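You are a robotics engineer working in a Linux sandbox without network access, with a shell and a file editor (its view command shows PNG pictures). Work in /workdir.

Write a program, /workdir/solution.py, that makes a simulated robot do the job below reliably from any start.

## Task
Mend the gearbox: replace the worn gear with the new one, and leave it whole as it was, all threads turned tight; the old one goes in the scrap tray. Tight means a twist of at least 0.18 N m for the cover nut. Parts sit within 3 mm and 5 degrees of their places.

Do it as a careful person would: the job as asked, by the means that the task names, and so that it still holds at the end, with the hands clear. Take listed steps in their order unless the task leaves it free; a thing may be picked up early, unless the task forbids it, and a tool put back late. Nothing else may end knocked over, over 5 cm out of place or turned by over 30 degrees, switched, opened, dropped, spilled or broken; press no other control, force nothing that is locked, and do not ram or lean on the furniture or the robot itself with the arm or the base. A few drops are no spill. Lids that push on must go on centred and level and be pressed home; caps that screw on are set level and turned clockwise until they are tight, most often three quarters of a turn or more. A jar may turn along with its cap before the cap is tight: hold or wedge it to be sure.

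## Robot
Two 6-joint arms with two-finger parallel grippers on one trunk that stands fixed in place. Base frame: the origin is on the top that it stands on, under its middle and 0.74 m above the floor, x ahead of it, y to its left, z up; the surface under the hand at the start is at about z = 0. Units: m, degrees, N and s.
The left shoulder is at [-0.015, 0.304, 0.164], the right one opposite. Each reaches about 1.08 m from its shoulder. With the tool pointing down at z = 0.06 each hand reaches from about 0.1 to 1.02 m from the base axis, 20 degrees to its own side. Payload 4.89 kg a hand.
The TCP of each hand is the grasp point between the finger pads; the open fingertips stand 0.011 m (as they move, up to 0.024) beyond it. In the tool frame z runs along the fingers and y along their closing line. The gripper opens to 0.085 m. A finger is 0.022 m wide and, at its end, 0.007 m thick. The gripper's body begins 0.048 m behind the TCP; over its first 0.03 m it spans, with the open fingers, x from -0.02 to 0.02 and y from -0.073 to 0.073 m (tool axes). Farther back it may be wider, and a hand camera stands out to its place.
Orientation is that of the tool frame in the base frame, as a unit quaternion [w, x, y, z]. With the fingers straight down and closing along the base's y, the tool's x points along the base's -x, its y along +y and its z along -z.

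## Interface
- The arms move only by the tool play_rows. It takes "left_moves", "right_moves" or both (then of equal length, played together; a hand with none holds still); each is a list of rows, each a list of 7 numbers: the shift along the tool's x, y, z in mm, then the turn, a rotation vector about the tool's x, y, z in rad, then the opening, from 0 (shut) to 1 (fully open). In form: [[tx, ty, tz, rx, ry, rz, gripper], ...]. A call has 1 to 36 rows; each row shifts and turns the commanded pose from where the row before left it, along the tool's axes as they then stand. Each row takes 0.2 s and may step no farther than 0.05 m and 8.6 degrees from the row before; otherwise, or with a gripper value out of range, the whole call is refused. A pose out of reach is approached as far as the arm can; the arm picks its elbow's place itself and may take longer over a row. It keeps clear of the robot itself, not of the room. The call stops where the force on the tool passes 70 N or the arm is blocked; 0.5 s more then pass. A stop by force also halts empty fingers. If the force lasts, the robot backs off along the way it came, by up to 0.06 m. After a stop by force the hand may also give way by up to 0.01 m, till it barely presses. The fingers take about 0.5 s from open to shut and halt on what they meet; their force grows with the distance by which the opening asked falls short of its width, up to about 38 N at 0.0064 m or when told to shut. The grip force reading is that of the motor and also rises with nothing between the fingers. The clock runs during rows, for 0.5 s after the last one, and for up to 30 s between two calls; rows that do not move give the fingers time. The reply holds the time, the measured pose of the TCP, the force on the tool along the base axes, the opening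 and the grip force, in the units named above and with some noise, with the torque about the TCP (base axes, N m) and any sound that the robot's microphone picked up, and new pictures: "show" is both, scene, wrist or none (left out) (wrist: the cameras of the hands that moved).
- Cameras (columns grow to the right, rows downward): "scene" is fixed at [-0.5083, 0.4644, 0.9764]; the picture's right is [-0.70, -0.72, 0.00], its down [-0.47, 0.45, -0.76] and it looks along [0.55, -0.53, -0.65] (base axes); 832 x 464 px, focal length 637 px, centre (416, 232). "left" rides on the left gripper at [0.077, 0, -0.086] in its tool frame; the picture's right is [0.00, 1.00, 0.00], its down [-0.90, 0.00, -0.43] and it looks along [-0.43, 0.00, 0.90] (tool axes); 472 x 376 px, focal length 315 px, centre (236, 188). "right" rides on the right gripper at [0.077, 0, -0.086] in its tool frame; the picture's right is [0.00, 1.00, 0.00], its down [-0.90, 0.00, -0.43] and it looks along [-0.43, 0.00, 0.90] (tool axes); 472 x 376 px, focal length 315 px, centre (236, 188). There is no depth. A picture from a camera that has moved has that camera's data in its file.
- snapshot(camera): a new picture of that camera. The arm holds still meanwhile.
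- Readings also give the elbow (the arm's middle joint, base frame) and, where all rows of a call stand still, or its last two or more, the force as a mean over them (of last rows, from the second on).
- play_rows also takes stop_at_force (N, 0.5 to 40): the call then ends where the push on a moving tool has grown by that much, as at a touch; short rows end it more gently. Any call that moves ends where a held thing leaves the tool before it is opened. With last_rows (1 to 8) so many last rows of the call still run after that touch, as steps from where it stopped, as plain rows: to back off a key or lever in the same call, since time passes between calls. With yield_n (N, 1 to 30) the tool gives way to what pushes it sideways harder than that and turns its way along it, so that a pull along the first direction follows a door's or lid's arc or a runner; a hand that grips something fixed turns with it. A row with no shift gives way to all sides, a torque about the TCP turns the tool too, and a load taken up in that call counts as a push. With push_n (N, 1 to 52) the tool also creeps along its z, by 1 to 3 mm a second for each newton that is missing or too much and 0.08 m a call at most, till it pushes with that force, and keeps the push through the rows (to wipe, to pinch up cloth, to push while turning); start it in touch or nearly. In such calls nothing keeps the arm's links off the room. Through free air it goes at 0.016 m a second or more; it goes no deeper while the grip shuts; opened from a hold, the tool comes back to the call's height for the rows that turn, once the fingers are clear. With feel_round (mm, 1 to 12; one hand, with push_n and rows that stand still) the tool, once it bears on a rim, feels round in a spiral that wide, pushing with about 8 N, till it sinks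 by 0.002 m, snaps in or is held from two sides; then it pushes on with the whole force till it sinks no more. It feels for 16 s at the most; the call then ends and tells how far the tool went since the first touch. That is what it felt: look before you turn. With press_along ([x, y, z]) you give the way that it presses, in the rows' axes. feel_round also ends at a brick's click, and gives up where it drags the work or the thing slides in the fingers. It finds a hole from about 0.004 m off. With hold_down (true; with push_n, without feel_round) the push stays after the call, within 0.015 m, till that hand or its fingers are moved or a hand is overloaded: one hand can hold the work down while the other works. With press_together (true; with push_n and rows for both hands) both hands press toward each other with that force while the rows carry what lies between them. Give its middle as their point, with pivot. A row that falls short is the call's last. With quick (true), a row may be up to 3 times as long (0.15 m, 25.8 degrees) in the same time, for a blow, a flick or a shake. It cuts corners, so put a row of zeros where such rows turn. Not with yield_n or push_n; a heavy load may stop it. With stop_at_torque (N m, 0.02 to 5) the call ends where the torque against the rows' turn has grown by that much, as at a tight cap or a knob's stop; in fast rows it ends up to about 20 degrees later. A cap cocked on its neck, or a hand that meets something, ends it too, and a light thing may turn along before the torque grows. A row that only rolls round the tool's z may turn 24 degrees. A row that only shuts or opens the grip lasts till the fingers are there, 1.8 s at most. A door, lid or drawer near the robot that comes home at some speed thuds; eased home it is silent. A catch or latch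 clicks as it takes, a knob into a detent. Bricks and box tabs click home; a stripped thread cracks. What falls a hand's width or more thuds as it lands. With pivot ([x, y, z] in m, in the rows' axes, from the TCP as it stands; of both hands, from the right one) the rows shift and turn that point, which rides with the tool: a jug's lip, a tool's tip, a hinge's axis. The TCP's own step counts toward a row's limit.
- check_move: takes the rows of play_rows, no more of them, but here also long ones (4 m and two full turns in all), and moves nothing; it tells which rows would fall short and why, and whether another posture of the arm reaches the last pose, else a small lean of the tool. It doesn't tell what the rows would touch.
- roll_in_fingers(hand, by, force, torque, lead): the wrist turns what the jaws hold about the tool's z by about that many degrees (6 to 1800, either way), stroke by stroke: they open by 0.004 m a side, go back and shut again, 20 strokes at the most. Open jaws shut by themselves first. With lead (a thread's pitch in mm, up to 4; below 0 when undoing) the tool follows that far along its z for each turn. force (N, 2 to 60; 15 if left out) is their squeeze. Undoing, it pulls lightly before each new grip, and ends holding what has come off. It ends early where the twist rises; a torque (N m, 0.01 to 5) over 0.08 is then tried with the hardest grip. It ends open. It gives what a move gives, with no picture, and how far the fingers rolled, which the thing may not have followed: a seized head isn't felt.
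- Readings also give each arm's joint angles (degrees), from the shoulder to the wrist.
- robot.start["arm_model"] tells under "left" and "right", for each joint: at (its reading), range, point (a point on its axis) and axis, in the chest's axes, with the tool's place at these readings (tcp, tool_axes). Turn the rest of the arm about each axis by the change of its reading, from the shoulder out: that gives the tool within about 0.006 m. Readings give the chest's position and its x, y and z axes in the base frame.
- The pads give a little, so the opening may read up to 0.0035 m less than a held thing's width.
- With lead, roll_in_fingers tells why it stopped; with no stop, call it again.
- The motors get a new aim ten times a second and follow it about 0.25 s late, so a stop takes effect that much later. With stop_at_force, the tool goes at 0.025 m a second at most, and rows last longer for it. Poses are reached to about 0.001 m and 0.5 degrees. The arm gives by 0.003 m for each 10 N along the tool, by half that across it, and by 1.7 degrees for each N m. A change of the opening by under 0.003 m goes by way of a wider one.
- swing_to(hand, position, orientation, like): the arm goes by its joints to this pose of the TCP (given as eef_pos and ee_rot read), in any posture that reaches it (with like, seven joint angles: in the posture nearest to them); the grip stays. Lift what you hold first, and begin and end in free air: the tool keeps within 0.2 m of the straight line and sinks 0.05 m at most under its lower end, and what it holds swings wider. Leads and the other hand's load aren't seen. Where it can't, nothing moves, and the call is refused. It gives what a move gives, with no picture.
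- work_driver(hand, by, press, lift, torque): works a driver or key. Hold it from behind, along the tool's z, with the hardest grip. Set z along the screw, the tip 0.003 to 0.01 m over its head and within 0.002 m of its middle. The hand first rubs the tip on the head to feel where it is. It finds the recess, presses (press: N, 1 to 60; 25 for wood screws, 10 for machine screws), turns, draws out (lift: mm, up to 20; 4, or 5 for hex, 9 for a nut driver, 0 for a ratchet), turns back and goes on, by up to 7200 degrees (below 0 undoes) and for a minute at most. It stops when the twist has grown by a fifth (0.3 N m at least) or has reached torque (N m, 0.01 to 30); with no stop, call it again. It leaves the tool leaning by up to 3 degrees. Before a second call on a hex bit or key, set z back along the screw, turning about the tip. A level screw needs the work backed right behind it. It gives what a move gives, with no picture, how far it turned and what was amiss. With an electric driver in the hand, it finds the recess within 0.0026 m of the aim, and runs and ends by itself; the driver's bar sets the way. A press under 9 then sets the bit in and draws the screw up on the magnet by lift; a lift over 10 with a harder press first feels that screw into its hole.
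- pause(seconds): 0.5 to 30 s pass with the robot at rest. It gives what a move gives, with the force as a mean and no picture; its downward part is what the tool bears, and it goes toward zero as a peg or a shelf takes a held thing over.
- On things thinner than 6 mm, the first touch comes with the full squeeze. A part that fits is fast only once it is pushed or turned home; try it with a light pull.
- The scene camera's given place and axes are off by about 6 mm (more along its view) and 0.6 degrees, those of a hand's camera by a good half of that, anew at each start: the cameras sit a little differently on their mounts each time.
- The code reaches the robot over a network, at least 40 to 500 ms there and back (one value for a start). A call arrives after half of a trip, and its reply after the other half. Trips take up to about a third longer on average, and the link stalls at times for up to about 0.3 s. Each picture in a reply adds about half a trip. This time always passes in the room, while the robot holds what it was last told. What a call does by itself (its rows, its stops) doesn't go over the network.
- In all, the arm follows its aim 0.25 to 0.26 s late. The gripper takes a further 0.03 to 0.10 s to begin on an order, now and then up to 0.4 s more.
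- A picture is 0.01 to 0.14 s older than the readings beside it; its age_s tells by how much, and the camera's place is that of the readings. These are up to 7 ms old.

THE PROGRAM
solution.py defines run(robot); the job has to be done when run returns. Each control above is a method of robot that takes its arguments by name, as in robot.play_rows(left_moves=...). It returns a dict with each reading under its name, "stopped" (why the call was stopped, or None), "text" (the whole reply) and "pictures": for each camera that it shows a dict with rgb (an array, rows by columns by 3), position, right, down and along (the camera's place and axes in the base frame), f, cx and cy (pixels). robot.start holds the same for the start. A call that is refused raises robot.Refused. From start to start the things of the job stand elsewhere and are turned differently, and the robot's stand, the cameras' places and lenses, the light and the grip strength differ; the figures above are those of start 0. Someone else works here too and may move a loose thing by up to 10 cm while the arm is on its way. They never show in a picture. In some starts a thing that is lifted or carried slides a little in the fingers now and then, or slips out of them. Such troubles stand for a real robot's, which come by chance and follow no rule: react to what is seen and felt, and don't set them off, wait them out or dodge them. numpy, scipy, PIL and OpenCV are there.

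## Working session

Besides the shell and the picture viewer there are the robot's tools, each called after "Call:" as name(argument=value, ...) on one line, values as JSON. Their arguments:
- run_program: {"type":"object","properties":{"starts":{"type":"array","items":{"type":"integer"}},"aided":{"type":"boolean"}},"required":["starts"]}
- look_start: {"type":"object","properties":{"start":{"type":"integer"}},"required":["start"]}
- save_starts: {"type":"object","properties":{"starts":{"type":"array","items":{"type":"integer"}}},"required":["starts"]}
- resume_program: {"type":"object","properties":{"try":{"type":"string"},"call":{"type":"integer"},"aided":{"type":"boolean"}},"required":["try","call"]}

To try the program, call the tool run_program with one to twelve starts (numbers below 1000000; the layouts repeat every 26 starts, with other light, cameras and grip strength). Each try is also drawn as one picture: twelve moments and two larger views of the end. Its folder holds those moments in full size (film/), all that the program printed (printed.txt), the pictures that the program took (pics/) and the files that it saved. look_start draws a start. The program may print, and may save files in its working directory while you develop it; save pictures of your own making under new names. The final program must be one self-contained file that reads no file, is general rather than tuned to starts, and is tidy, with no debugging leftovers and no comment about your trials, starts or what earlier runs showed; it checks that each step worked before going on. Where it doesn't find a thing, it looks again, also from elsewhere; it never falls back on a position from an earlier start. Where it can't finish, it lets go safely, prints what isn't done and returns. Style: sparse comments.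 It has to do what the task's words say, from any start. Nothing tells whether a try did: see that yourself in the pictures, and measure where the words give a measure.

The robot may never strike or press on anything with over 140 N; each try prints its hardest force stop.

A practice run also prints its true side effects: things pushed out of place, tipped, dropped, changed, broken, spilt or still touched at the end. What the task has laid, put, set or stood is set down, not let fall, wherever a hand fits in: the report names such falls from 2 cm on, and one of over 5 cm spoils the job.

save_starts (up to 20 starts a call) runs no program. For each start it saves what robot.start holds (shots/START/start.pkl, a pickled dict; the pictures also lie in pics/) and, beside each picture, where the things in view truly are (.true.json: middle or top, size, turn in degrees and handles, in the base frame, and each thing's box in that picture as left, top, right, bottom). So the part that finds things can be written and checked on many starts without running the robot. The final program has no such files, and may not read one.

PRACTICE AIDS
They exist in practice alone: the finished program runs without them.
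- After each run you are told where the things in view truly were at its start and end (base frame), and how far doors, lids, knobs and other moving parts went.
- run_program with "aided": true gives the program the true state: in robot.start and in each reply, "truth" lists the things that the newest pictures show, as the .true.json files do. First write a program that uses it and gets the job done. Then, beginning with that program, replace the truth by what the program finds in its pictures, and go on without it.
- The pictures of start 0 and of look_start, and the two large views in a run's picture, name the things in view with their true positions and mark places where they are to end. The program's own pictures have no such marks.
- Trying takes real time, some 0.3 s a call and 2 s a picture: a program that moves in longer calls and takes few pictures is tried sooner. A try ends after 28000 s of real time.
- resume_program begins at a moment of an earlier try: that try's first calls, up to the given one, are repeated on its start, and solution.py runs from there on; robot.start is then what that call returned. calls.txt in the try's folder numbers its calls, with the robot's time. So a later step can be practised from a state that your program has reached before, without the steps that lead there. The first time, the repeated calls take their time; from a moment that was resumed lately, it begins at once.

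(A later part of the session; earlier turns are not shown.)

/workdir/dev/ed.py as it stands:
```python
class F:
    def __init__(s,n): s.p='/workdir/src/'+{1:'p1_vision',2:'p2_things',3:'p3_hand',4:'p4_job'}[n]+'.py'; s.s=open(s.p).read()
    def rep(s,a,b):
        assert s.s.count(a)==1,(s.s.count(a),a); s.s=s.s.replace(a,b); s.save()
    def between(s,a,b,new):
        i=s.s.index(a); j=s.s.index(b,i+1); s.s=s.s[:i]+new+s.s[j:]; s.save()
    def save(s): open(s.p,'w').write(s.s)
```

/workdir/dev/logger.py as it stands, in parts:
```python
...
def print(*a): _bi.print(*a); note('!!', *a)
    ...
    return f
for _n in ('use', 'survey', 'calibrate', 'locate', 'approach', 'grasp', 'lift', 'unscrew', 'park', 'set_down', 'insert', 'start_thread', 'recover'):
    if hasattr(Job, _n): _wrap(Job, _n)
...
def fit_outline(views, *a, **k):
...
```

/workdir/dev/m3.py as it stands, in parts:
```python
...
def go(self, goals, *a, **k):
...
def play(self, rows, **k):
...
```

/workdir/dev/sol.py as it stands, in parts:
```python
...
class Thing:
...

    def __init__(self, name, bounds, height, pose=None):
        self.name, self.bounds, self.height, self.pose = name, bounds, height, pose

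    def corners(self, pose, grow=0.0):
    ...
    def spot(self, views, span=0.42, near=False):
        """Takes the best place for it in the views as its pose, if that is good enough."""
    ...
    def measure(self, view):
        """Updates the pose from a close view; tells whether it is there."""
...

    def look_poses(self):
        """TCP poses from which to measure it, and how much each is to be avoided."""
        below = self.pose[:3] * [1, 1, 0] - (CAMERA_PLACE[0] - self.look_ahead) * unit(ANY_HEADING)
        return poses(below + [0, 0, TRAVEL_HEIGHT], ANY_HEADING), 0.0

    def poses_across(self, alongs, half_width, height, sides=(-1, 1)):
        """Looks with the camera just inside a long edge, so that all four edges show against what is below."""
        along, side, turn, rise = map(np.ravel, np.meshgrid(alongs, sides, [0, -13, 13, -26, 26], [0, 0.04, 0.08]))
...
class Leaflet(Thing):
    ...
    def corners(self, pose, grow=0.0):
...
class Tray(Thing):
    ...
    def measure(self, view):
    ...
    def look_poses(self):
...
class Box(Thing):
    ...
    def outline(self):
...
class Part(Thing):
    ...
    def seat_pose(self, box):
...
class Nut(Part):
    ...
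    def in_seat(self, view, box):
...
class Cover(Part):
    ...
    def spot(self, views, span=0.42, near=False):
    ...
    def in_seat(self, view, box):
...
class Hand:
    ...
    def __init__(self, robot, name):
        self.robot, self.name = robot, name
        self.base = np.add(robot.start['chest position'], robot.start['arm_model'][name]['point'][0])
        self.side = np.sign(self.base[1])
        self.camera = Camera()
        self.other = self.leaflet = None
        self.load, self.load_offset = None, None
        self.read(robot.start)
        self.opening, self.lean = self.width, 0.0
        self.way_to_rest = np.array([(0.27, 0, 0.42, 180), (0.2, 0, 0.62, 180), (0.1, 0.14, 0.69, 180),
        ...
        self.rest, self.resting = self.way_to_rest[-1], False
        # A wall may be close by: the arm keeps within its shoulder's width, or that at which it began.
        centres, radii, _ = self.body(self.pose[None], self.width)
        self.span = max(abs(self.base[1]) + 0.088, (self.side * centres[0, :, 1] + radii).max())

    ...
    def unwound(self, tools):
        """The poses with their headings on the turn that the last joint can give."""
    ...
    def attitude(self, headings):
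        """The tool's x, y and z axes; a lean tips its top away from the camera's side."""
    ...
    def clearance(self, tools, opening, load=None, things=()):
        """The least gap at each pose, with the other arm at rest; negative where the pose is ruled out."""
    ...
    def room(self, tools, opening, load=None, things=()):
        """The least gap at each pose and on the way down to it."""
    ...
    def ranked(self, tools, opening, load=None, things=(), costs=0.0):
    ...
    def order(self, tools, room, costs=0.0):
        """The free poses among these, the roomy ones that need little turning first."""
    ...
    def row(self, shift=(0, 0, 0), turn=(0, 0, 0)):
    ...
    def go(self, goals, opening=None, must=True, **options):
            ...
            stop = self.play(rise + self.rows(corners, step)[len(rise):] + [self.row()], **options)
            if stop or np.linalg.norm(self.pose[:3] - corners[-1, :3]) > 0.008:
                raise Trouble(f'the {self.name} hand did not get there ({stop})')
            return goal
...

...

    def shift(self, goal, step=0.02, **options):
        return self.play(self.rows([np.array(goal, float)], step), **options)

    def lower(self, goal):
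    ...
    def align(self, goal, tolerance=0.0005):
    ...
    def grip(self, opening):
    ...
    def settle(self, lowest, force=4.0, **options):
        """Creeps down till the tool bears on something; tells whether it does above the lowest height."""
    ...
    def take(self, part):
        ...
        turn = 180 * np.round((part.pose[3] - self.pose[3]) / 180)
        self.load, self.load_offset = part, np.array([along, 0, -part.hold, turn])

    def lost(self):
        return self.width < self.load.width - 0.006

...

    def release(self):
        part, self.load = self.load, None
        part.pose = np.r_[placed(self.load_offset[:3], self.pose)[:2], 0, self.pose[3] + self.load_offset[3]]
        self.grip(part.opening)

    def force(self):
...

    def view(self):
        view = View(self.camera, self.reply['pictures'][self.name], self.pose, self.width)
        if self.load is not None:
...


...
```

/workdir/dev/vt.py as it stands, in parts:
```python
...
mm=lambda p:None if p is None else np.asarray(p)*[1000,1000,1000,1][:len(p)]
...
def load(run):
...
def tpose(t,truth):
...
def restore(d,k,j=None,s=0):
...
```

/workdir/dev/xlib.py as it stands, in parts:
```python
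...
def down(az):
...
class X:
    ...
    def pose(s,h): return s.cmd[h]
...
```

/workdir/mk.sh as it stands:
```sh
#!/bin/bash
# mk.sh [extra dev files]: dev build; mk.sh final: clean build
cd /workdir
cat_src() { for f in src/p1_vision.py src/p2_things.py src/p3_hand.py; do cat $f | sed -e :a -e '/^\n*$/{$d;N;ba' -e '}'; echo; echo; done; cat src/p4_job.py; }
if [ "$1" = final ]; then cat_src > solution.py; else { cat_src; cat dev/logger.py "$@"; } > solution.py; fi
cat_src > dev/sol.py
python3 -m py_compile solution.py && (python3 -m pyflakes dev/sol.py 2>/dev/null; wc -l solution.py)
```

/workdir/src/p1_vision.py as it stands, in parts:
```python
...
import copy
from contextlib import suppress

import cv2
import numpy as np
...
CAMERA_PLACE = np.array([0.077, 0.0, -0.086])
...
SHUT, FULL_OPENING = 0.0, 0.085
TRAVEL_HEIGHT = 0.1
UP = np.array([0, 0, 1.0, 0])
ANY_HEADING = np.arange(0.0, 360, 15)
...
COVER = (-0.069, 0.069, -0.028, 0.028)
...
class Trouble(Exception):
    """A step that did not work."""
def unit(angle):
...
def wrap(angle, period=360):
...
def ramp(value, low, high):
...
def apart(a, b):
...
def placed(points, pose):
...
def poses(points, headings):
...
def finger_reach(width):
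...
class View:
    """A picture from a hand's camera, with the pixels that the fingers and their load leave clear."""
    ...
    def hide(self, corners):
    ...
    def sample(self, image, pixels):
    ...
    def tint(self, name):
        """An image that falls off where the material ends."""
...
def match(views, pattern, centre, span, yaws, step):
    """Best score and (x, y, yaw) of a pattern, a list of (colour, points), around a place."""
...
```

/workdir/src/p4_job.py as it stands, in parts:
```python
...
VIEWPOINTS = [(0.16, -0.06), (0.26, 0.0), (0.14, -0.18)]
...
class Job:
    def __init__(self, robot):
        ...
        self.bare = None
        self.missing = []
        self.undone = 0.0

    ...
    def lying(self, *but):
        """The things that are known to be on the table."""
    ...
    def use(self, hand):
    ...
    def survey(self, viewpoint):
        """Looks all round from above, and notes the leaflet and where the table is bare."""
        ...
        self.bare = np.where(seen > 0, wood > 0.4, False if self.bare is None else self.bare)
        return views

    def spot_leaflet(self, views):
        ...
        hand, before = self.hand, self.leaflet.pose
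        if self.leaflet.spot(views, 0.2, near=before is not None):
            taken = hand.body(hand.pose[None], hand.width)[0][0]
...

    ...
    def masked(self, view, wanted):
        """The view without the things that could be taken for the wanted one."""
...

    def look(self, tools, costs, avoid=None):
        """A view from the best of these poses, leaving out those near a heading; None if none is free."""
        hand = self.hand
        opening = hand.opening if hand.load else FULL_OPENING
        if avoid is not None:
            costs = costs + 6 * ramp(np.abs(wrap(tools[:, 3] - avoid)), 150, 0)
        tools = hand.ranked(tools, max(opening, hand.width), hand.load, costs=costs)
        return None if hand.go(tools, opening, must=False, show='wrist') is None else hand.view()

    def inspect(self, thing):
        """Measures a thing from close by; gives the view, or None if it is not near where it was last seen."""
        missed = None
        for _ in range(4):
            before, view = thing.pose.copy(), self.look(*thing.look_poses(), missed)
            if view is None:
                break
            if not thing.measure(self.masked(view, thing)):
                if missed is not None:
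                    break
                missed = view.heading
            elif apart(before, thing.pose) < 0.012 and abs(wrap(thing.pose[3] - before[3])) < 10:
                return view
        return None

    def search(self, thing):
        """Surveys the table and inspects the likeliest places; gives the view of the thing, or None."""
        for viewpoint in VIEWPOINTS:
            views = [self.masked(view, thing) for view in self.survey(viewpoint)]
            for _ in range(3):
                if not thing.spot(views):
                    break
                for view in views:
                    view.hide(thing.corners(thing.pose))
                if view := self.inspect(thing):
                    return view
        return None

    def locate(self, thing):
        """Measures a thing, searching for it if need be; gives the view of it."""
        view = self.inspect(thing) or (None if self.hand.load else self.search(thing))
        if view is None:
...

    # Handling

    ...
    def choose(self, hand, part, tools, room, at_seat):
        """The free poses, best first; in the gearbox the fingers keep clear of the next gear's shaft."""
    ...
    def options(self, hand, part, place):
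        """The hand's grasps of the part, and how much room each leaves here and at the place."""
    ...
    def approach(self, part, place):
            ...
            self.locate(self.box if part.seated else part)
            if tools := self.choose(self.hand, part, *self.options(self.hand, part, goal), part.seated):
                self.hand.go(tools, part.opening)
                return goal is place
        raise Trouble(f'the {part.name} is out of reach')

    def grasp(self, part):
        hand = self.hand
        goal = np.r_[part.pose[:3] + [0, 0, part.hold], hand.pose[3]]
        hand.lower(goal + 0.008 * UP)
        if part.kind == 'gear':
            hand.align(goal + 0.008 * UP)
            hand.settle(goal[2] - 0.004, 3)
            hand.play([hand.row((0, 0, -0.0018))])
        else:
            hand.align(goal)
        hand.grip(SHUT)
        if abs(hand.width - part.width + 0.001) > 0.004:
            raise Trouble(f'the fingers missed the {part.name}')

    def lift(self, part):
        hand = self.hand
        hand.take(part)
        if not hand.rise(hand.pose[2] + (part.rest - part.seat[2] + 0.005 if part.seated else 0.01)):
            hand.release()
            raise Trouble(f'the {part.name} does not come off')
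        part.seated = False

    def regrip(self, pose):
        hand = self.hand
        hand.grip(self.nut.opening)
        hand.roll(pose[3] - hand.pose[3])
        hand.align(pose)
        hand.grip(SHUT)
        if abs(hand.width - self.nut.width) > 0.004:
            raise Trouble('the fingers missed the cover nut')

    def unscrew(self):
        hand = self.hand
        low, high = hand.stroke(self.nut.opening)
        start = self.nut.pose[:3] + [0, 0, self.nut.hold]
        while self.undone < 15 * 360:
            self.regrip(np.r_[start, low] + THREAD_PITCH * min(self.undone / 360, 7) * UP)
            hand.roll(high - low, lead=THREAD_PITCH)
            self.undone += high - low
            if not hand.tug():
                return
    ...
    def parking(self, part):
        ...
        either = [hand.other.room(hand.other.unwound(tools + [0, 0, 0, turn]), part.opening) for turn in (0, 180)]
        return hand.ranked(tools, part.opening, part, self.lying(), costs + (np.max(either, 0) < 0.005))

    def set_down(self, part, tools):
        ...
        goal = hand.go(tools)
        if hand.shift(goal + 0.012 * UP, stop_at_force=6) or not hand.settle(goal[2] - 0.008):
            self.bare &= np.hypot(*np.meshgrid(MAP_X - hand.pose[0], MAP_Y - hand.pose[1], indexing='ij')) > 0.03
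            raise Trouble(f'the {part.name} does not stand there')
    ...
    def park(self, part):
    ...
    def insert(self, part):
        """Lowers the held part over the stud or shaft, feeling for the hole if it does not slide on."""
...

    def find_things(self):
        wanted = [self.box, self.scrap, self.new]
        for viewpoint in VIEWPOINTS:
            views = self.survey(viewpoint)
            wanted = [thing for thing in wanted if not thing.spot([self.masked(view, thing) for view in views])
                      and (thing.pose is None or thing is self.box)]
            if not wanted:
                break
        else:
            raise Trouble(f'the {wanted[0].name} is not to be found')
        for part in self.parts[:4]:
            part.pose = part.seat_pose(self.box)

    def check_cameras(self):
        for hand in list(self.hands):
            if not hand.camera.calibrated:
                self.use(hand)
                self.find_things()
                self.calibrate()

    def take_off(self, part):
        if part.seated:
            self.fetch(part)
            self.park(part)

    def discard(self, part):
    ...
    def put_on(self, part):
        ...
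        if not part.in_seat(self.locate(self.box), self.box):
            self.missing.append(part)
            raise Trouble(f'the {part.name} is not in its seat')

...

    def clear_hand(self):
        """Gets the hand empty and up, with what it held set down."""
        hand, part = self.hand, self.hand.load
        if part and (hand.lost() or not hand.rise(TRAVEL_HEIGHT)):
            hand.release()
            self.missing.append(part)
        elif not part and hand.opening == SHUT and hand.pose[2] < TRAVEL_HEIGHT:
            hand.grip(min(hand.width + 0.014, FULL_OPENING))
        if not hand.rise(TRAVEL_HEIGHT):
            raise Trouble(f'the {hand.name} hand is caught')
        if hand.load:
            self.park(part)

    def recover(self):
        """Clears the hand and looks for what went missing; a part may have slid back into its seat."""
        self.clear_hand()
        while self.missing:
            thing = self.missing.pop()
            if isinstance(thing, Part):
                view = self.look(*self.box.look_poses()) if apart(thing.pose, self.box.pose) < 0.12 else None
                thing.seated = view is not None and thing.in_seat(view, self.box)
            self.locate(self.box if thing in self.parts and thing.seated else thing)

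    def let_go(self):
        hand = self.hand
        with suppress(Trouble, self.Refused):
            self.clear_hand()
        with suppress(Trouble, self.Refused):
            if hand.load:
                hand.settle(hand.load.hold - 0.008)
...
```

View /workdir/dev/a.png

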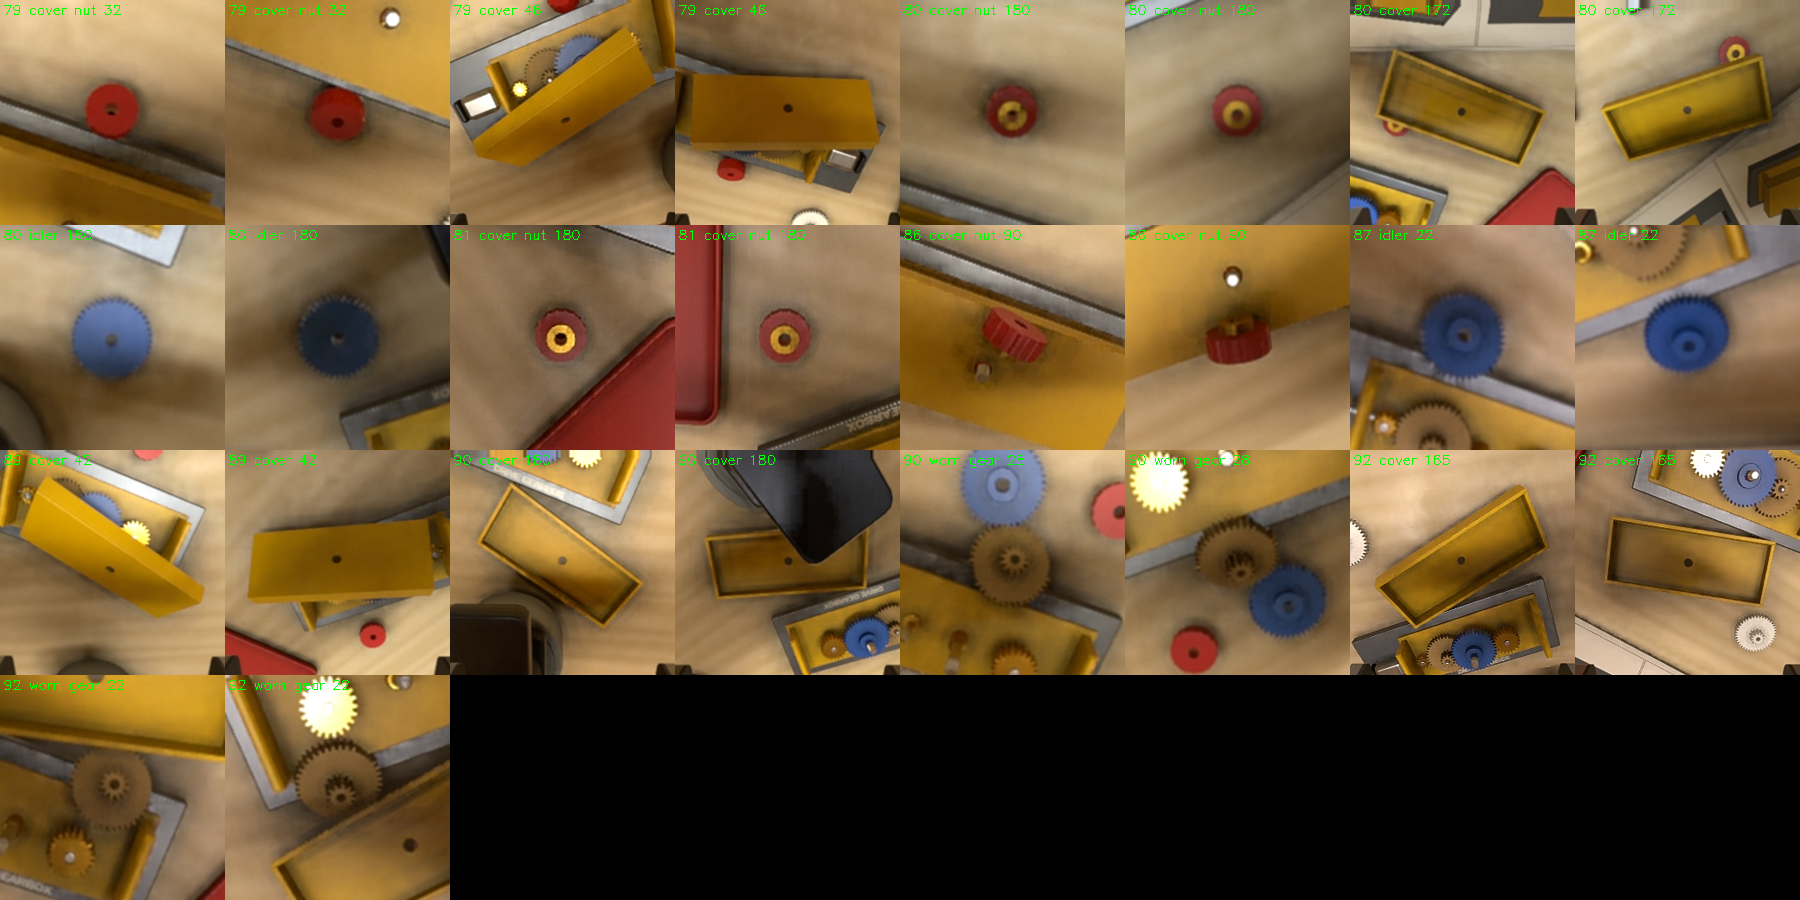

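```bash
cd /workdir; python3 - <<'E'
import sys; sys.path.insert(0,'dev')
from ed import F
f=F(1)
f.between("    def colour(self, name):","    def tint(",'''    def coolness(self):
        """How much bluer than the table each pixel is, allowing for shade being warmer."""
        return ((self.camera.wood - self.logs) @ [1, 1, 0.28]).astype(np.float32)

    def colour(self, name):
        """How well each pixel fits a material, judged against the table's colour."""
        if name.startswith('not '):
            return 1 - self.colour(name[4:])
        rg, gb, light = cv2.split((self.logs - self.camera.wood).astype(np.float32))
        if name == 'yellow':
            return ramp(gb, 0.18, 0.34) * ramp(rg - 0.15 * gb, 0.22, 0.12)
        if name == 'red':
            return ramp(rg - 0.7 * np.maximum(gb, 0), 0.15, 0.3)
        if name == 'blue':
            return ramp(-rg - gb, 0.6, 0.85)
        if name == 'wood':
            return (ramp(np.abs(rg - 0.3 * gb), 0.11, 0.06) * ramp(gb, -0.17, -0.1) * ramp(gb, 0.28, 0.18)
                    * ramp(light, -1.1, -0.8))
        if name == 'grey':
            return ramp(-rg - gb, 0.12, 0.26) * ramp(-rg - gb, 0.85, 0.6) * ramp(light, -1.5, -1.1)
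        cool = self.coolness()
        around = (cv2.medianBlur(np.clip(128 + 100 * light, 0, 255).astype(np.uint8), 91) - 128.0) / 100
        if name == 'white':
            return ramp(cool, 0.08, 0.15) * ramp(cool, 0.5, 0.38) * ramp(light - around, 0.0, 0.14)
        return ramp(cool, -0.04, -0.12) * ramp(cool, -0.45, -0.35) * ramp(around - light, 0.05, 0.18)

''')
f=F(2)
f.rep("COOLNESS = {'blue': 1.0, 'white': 0.35, 'brown': -0.25}","COOLNESS = {'blue': (0.6, 3.0), 'white': (0.05, 0.55), 'brown': (-0.5, 0.0)}")
f.rep("""        coolness = view.camera.wood[:2].sum() - view.logs[..., 0] - view.logs[..., 1]
""","")
f.rep("view.sample(coolness,","view.sample(view.coolness(),")
f.rep("abs(min(face, 1.0) - self.coolness) < 0.3","self.coolness[0] < face < self.coolness[1]")
f.between("    def spot(self, views, span=0.42, near=False):\n        \"\"\"Takes","    def measure(",'''    def spot(self, views, span=0.42, near=False):
        """Takes the best place for it in the views as its pose and gives its score; 0 if none is good enough."""
        centre, step, yaws = (0.15, 0.0), 0.004, self.yaws
        if near:
            centre, step, yaws = self.pose, 0.002, self.pose[3] + (np.arange(-30, 31, 3) if len(yaws) > 1 else np.zeros(1))
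        score, (x, y, yaw) = match(views, self.pattern, centre, span, yaws, step)
        if score < 0.6:
            return 0.0
        self.pose = np.array([x, y, 0.0, yaw])
        return score

''')
f.rep("""        found = super().spot(views, span, near)
        self.pose[3] = yaw + wrap(self.pose[3] - yaw, 180)
        return found""","""        score = super().spot(views, span, near)
        self.pose[3] = yaw + wrap(self.pose[3] - yaw, 180)
        return score""")
f.between("    def poses_across(","class Leaflet",'''    def poses_across(self, middle, half_width, height, sides=(-1, 1)):
        """Looks with the camera just inside a long edge, so that all four edges show against what is below."""
        choices = [0, -0.035, 0.035], sides, [0, -13, 13, -26, 26], [0, 0.04, 0.08]
        along, side, turn, rise = map(np.ravel, np.meshgrid(*choices))
        cameras = np.column_stack([middle + along, side * (half_width - 0.01), height + rise])
        headings = self.pose[3] + 90 * side + turn
        tools = poses(placed(cameras, self.pose) - CAMERA_PLACE[0] * unit(headings), headings)
        return tools, np.abs(along) / 0.012 + np.abs(turn) / 10 + rise / 0.03


''')
f.rep("self.poses_across([0.01],","self.poses_across(0.01,")
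f.rep("self.poses_across([0], COVER[3], 0.108)","self.poses_across(0, COVER[3], 0.108)")
E
./mk.sh; cd dev; cat > t31.py <<'E'
from vt import *
import os
from multiprocessing import Pool
def one(run):
    d,V=load(run); j=restore(d,1); out=[]
    tr={}
    for v in V[:16][::-1]:
        for t in v.e['truth'] or []: tr[t['name']]=t
    if 'new gear' not in tr: return ''
    T=tpose(j.new,tr); j.leaflet.pose=tpose(j.leaflet,tr); j.box.pose=tpose(j.box,tr)
    for h in ('left','right'):
        S=[v for v in V[:16] if v.e['tool'][2]>.3 and v.e['hand']==h][:4]
        if len(S)<3: continue
        S=[j.masked(v,j.new) for v in S]
        g=match(S,j.new.pattern,T,.012,[0],.004)[0]
        for v in S: v.hide(j.new.corners(T))
        b=match(S,j.new.pattern,(.15,0),.42,[0],.004)
        out.append('%s %.2f/%.2f %s'%(h[0],g,b[0],(np.array(b[1][:2])*100).round().astype(int).tolist()))
    return run[4:]+' '+' '.join(out)
runs=[r for r in sorted(os.listdir('../runs')) if r[:3] in('017','018','019','020')]
with Pool(2) as p: print('\n'.join(p.map(one,runs)))
for run in runs:
    if run[:3]!='020': continue
    d,V=load(run)
    for a,name,T,box,seated,b in d.get('odd',[]):
        j=restore(d,2); part=next(p for p in j.parts if p.name==name); c=np.array(T['centre']); part.pose=np.r_[c[:2]+.02,0,T['yaw']]
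        sc,p=match(V[a:a+2],part.pattern,part.pose,.1,part.yaws,.002); ms=[]
        for v in V[a:b]:
            part.pose=np.r_[c[:2],0,T['yaw']]; ms.append(part.measure(v) and round(apart(part.pose,c)*1000))
        print(run,name,T['tilt'],b-a,'spot %.2f'%sc,mm(np.array(p[:2])-c[:2]),'measure',ms)
E
time python3 t31.py
```

```text
1343 solution.py
start27 l 0.93/0.72 [-13, 7] r 0.92/0.71 [56, 38]
start33 l 0.88/0.62 [-3, -40] r 0.86/0.54 [29, -22]
start46 l 0.88/0.69 [56, 29] r 0.93/0.68 [23, 42]
start54 l 0.92/0.57 [54, 29] r 0.96/0.66 [24, 42]
start54 l 0.92/0.59 [52, 28] r 0.96/0.63 [23, 42]
start58 l 0.94/0.67 [-3, -40] r 0.92/0.56 [28, -22]
start62 l 0.96/0.52 [12, -7] r 0.93/0.52 [54, 31]
start67 l 0.85/0.67 [55, 32] r 0.95/0.50 [57, 32]
start31 l 0.83/0.68 [53, 29] r 0.80/0.56 [23, 42]
start58 l 0.95/0.65 [-3, -40] r 0.91/0.54 [28, -22]
start59 l 0.96/0.66 [-3, -40] r 0.95/0.50 [-27, -30]
start65 l 0.87/0.61 [-3, -41] r 0.94/0.59 [29, -22]
start71 l 0.90/0.62 [57, -36] r 0.86/0.66 [56, -36]
start74 l 0.82/0.73 [-15, 7] r 0.93/0.71 [55, -26]
start77 l 0.87/0.60 [54, -27] r 0.94/0.62 [24, 42]
start78 l 0.91/0.71 [56, -40] r 0.95/0.55 [53, 36]
start79 l 0.93/0.73 [-13, 7] r 0.88/0.64 [57, 39]
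start80 l 0.82/0.51 [54, 29] r 0.90/0.50 [53, 40]
start81 l 0.87/0.47 [57, 29] r 0.90/0.62 [23, 42]
start82 r 0.81/0.68 [23, 42]
start86 l 0.74/0.61 [56, -32] r 0.96/0.67 [23, 42]
start87 l 0.85/0.56 [50, -34] r 0.97/0.50 [48, 40]
start89 l 0.95/0.44 [-9, 17] r 0.92/0.70 [24, 42]
start90 l 0.95/0.60 [-23, 12] r 0.94/0.61 [24, 42]
start92 l 0.89/0.72 [-15, 8] r 0.80/0.71 [52, -18]
020_start79 cover nut 32 4 spot 1.00 [0. 0.] measure [1, 0, 0, 1]
020_start79 cover 46 4 spot 0.75 [ 0. 12.] measure [False, False, False, False]
020_start80 cover nut 180 4 spot 0.80 [0. 0.] measure [1, 2, 1, 1]
020_start80 cover 172 4 spot 0.97 [-2. -2.] measure [1, 1, 0, 1]
020_start80 idler 180 4 spot 0.94 [0. 0.] measure [1, 1, 1, 0]
020_start81 cover nut 180 4 spot 0.79 [0. 0.] measure [2, 2, 3, 2]
020_start86 cover nut 90 4 spot 0.60 [-14.  -4.] measure [9, 13, False, False]
020_start87 idler 22 4 spot 1.00 [0. 0.] measure [False, 3, 2, 1]
020_start89 cover 42 4 spot 0.78 [ -8. -12.] measure [False, False, 40, False]
020_start90 cover 180 4 spot 0.87 [2. 0.] measure [0, 1, 0, 1]
020_start90 worn gear 28 4 spot 0.73 [-6.  0.] measure [2, False, False, False]
020_start92 cover 165 4 spot 0.90 [0. 2.] measure [9, 3, 2, 0]
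020_start92 worn gear 22 4 spot 0.48 [ 0. -4.] measure [False, False, False, False]
real	0m55.678s
user	1m5.219s
sys	0m13.534s
```

```bash
cd /workdir; python3 - <<'E'
import sys; sys.path.insert(0,'dev')
from ed import F
f=F(2)
f.rep('''    def __init__(self, name, bounds, height, pose=None):
        self.name, self.bounds, self.height, self.pose = name, bounds, height, pose
''','''    def __init__(self, name, bounds, height):
        self.name, self.bounds, self.height = name, bounds, height
        self.pose, self.score = None, 0.0
''')
f.between("    def spot(self, views, span=0.42, near=False):\n        \"\"\"Takes","    def measure(",'''    def spot(self, views, span=0.43, near=False, least=0.6):
        """Takes the best place for it in the views as its pose, if that scores well enough."""
        centre, step, yaws = (0.05, 0.0), 0.004, self.yaws
        if near:
            centre, step = self.pose, 0.002
            yaws = self.pose[3] + np.arange(-30, 31, 3) if len(yaws) > 1 else yaws
        score, (x, y, yaw) = match(views, self.pattern, centre, span, yaws, step)
        if score > least:
            self.pose, self.score = np.array([x, y, 0.0, yaw]), score
        return score > least

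''')
f.rep("""    def spot(self, views, span=0.42, near=False):
        yaw = self.pose[3]
        score = super().spot(views, span, near)
        self.pose[3] = yaw + wrap(self.pose[3] - yaw, 180)
        return score""","""    def spot(self, views, *args, **options):
        yaw = self.pose[3]
        found = super().spot(views, *args, **options)
        self.pose[3] = yaw + wrap(self.pose[3] - yaw, 180)
        return found""")
f.between('''    def look_poses(self):
        """TCP poses from which''','    def poses_across(','''    def look_poses(self):
        """TCP poses from which to measure it, and how much each is to be avoided."""
        headings, farther = map(np.ravel, np.meshgrid(ANY_HEADING, [0, 0.03, 0.07]))
        behind = (CAMERA_PLACE[0] - self.look_ahead - farther)[:, None] * unit(headings)
        return poses(self.pose[:3] * [1, 1, 0] - behind + TRAVEL_HEIGHT * UP[:3], headings), farther / 0.007

''')
f=F(3)
f.rep("self.load, self.load_offset = None, None","self.load = self.load_offset = self.load_width = None")
f.rep("""            if stop or np.linalg.norm(self.pose[:3] - corners[-1, :3]) > 0.008:
""","""            if stop or np.linalg.norm(self.pose[:3] - corners[-1, :3]) > 0.015:
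""")
f.rep("""    def shift(self, goal,""",'''    def tip(self, lean):
        """Changes the tool's lean, high over the table."""
        if lean != self.lean:
            self.go(self.way_to_rest[:1])
            count = int(np.ceil(abs(lean - self.lean) / 8))
            self.lean, turn = lean, np.radians(lean - self.lean) / count
            self.play([self.row(turn=(0, turn, 0))] * count)

    def shift(self, goal,''')
f.rep("""        self.load, self.load_offset = part, np.array([along, 0, -part.hold, turn])
""","""        self.load, self.load_offset, self.load_width = part, np.array([along, 0, -part.hold, turn]), self.width
""")
f.rep("return self.width < self.load.width - 0.006","return self.width < 0.5 * self.load_width")
f.rep("        self.grip(part.opening)\n","        self.grip(self.open_for(part))\n")
f.rep("    def release(self):","""    def open_for(self, part):
        return max(part.opening, self.width + 0.01)

    def release(self):""")
f.between("    def view(self):","\n        return view","""    def view(self):
        return View(self.camera, self.reply['pictures'][self.name], self.pose, self.width)""")
f.rep("self.width)\n        return view","self.width)")
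f=F(4)
f.rep("self.leaflet.spot(views, 0.2, near=before is not None)","self.leaflet.spot(views, 0.25 if before is None else 0.2, near=before is not None)")
f.between("    def look(self,","    # Handling",'''    def look(self, tools, costs, avoid=None):
        """A view from the best of these poses, leaving out those near a heading; None if none is free."""
        hand = self.hand
        if avoid is not None:
            costs = costs + 6 * ramp(np.abs(wrap(tools[:, 3] - avoid)), 150, 0)
        tools = hand.ranked(tools, FULL_OPENING, costs=costs)
        return None if hand.go(tools, FULL_OPENING, must=False, show='wrist') is None else hand.view()

    def inspect(self, thing):
        """Measures a thing from close by; gives the view that did it or None, and the views that did not."""
        own, other = (hand.ranked(thing.look_poses()[0], FULL_OPENING) for hand in self.hands)
        if other and not own:
            self.use(self.hand.other)
        failed = []
        for _ in range(4):
            before, view = thing.pose.copy(), self.look(*thing.look_poses(), failed[0].heading if failed else None)
            if view is None:
                break
            if not thing.measure(masked := self.masked(view, thing)):
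                failed.append(masked)
                if len(failed) == 2:
                    break
            elif apart(before, thing.pose) < 0.012 and abs(wrap(thing.pose[3] - before[3])) < 10:
                return view, failed
        return None, failed

    def sightings(self, thing):
        """Leaves the thing where it was last seen, then puts it at the likeliest places of further surveys."""
        last = thing.pose.copy()
        yield
        for viewpoint in VIEWPOINTS:
            views = [self.masked(view, thing) for view in self.survey(viewpoint)]
            for _ in range(3):
                if not thing.spot(views):
                    break
                for view in views:
                    view.hide(thing.corners(thing.pose))
                yield
            self.use(self.hand.other)
        thing.pose = last

    def locate(self, thing):
        """Measures a thing, searching for it if need be and laying a tipped part level; gives the view of it."""
        last = thing.pose.copy()
        for _ in self.sightings(thing):
            view, failed = self.inspect(thing)
            if view is None and failed and thing in self.parts and apart(thing.pose, last) < 0.15:
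                if thing.spot(failed, 0.04, near=True):
                    self.rescue(thing)
                    view, _ = self.inspect(thing)
            if view is not None:
                for part in self.parts:
                    if part.seated:
                        part.pose = part.seat_pose(self.box)
                return view
        raise Trouble(f'the {thing.name} is not to be found')

    def calibrate(self):
        """Finds how the camera sits on its mount from views of the cover's outline.

        That takes views from both sides, unless the other hand has measured the gearbox.
        """
        box, camera, views = self.box, self.hand.camera, []
        first = 1 if wrap(self.hand.pose[3] - box.pose[3]) > 0 else -1
        for side, rise in ((first, 0), (first, 0.08), (-first, 0.08), (-first, 0)):
            if view := self.look(*box.poses_across(side * rise / 2, COVER[3], 0.14 + rise, [side])):
                views.append(view)
        both = len(views) > 2
        if box.spot(views, 0.03, near=True) if both else len(views) == 2 and self.hand.other.camera.calibrated:
            pose, fit = fit_outline(views, box.outline, box.pose, (0, 1, 3) if both else (), calibrate=True)
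            if fit > 0.7:
                box.pose, box.score, camera.calibrated = pose, 1.0, True
                return
        camera.error, box.score = np.zeros(6), 0.0

''')
f.rep("""        for _ in range(3):
            for goal in (place, None):""","""        for tries in range(4):
            for goal in (place, None):""")
f.rep("""            if tools := self.choose(self.hand, part, *self.options(self.hand, part, goal), part.seated):
                self.hand.go(tools, part.opening)
                return goal is place
""","""            tools = self.choose(self.hand, part, *self.options(self.hand, part, goal), part.seated)
            if self.hand.go(tools, part.opening, must=False) is not None:
                return goal is place
            if tries == 1 and not part.seated:
                self.rescue(part)
""")
f.between("    def grasp(self, part):","    def lift(",'''    def grasp(self, part):
        hand, self.doubtful = self.hand, part
        goal = np.r_[part.pose[:3] + [0, 0, part.hold], hand.pose[3]]
        hand.lower(goal + 0.008 * UP)
        if part.kind == 'gear':
            hand.align(goal + 0.008 * UP)
            hand.settle(goal[2] - 0.004, 3)
            hand.play([hand.row((0, 0, -0.0018))])
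        else:
            hand.align(goal)
        hand.grip(SHUT)
        if abs(hand.width - part.width + 0.001) > 0.004:
            raise Trouble(f'the fingers missed the {part.name}')
        self.doubtful = None

    def rim_grasps(self, hand, part, opening, lean):
        """Free TCP poses with the fingertips round the part's rim, those farthest from other things first."""
        headings, slide = map(np.ravel, np.meshgrid(part.headings(part.pose, False), [0, -0.005, 0.005]))
        upright, hand.lean = hand.lean, lean
        tilt = np.sin(np.radians(lean))
        tips = part.pose[:3] + (slide + 0.008 * tilt)[:, None] * unit(headings) + [0, 0, 0.011 * tilt]
        tools = hand.unwound(poses(tips - finger_reach(opening) * hand.attitude(headings)[2], headings))
        gaps = hand.clearance(tools, opening, None, self.lying(part))
        tools = hand.order(tools, hand.room(tools, opening) - 0.004, np.abs(slide) / 0.005 - np.minimum(gaps, 0.008) / 0.001)
        hand.lean = upright
        return tools

    def rescue(self, part):
        """Takes an awkwardly lying part by its rim, leaning the tool if need be, and sets it down in a better place."""
        rim = 2 * part.bounds[3]
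        opening = rim + 0.02
        for lean, hand in product((0, 18, 35), self.hands):
            if tools := self.rim_grasps(hand, part, opening, lean):
                self.use(hand)
                hand.tip(lean)
                if (goal := hand.go(tools, opening, must=False)) is not None:
                    break
                hand.tip(0)
        else:
            raise Trouble(f'the {part.name} is out of reach')
        hand.shift(goal, stop_at_force=4)
        hand.shift(hand.pose + (finger_reach(rim) - finger_reach(opening) + 0.0015) * UP)
        hand.grip(SHUT)
        if not 0.006 < hand.width < rim + 0.006:
            raise Trouble(f'the fingers missed the {part.name}')
        hand.take(part)
        if not hand.rise(TRAVEL_HEIGHT):
            raise Trouble(f'the {part.name} is caught')
        self.park(part)
        hand.tip(0)

''')
f.rep("return hand.ranked(tools, part.opening, part, self.lying(),","return hand.ranked(tools, hand.open_for(part), part, self.lying(),")
f.rep("hand.settle(goal[2] - 0.008):\n            self.bare","hand.settle(goal[2] - 0.014):\n            self.bare")
f.between("    def find_things(self):","    def take_off(",'''    def find_things(self):
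        wanted = [self.box, self.scrap, self.new]
        for viewpoint in VIEWPOINTS:
            views = self.survey(viewpoint)
            for thing in wanted:
                thing.spot([self.masked(view, thing) for view in views], least=max(thing.score, 0.6))
            if all(thing.score > 0.7 for thing in wanted):
                break
        for thing in wanted:
            if thing.pose is None:
                self.use(self.hand.other)
                raise Trouble(f'the {thing.name} is not to be found')
        for part in self.parts[:4]:
            part.pose = part.seat_pose(self.box)

    def check_cameras(self):
        for hand in self.hands * 2:
            if not hand.camera.calibrated:
                self.use(hand)
                self.find_things()
                self.calibrate()
        if not any(hand.camera.calibrated for hand in self.hands):
            raise Trouble('the cameras could not be checked')

''')
f.rep("            self.missing.append(part)\n            raise Trouble(f'the {part.name} is not in its seat')","            self.doubtful = part\n            raise Trouble(f'the {part.name} is not in its seat')")
f.rep("        self.missing = []\n","        self.doubtful = None\n")
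f.between("    def clear_hand(","    def let_go(",'''    def clear_hand(self):
        """Gets the hand empty, up and upright, with what it held set down."""
        hand, part = self.hand, self.hand.load
        if part and (hand.lost() or not hand.rise(TRAVEL_HEIGHT)):
            hand.release()
            self.doubtful = part
        elif not part and hand.opening == SHUT and hand.pose[2] < TRAVEL_HEIGHT:
            hand.grip(min(hand.width + 0.014, FULL_OPENING))
        if not hand.rise(TRAVEL_HEIGHT):
            raise Trouble(f'the {hand.name} hand is caught')
        if hand.load:
            self.park(part)
        hand.tip(0)

    def recover(self):
        """Clears the hand and looks for the part that was lost or missed, which may also be in its seat."""
        self.clear_hand()
        if part := self.doubtful:
            last = part.pose.copy()
            view = self.look(*self.box.look_poses()) if apart(last, self.box.pose) < 0.12 else None
            if view is not None:
                self.box.measure(self.masked(view, self.box))
                part.seated = part.in_seat(view, self.box)
            self.locate(self.box if part.seated else part)
            self.doubtful = None
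            if not part.seated and apart(last, part.pose) < 0.004:
                self.rescue(part)

''')
f=F(1)
f.rep("from contextlib import suppress\n","from contextlib import suppress\nfrom itertools import product\n")
E
sed -i "s/'start_thread', 'recover')/'start_thread', 'recover', 'rescue')/" dev/logger.py; ./mk.sh; grep -n "missing" src/*; grep -n "def search\|\.search" src/* dev/m3.py
```

```text
1414 solution.py
dev/m3.py:46:_search = Job.search; NS = {}
dev/m3.py:47:def search(self, thing):
dev/m3.py:51:Job.search = search
```

```bash
cd /workdir && ls && cat mk.sh && wc -l src/*.py && ls dev | head -80
```

```text
__pycache__
dev
mk.sh
pics
runs
shots
solution.py
src
start0
#!/bin/bash
# mk.sh [extra dev files]: dev build; mk.sh final: clean build
cd /workdir
cat_src() { for f in src/p1_vision.py src/p2_things.py src/p3_hand.py; do cat $f | sed -e :a -e '/^\n*$/{$d;N;ba' -e '}'; echo; echo; done; cat src/p4_job.py; }
if [ "$1" = final ]; then cat_src > solution.py; else { cat_src; cat dev/logger.py "$@"; } > solution.py; fi
cat_src > dev/sol.py
python3 -m py_compile solution.py && (python3 -m pyflakes dev/sol.py 2>/dev/null; wc -l solution.py)
  286 src/p1_vision.py
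  219 src/p2_things.py
  292 src/p3_hand.py
  528 src/p4_job.py
 1325 total
a.png
b.png
c.png
d.png
e1.py
e2.py
e3.py
e4.py
e5.py
e6.py
e7.py
e8.py
e9.py
ed.py
kin.py
lay.py
layouts.pkl
logger.py
m0.png
m1.py
m12.png
m18.png
m2.py
m24.png
m3.py
m6.png
mont.py
pts.pkl
sheet.py
sol.py
src_019
t1.py
t10.py
t11.py
t12.py
t13.py
t14.py
t15.py
t16.py
t17.py
t18.py
t19.py
t2.py
t20.py
t21.py
t22.py
t23.py
t24.py
t25.py
t26.py
t27.py
t28.py
t29.py
t3.py
t30.py
t31.py
t4.py
t5.py
t6.py
t7.py
t8.py
t9.py
vt.py
xlib.py
```

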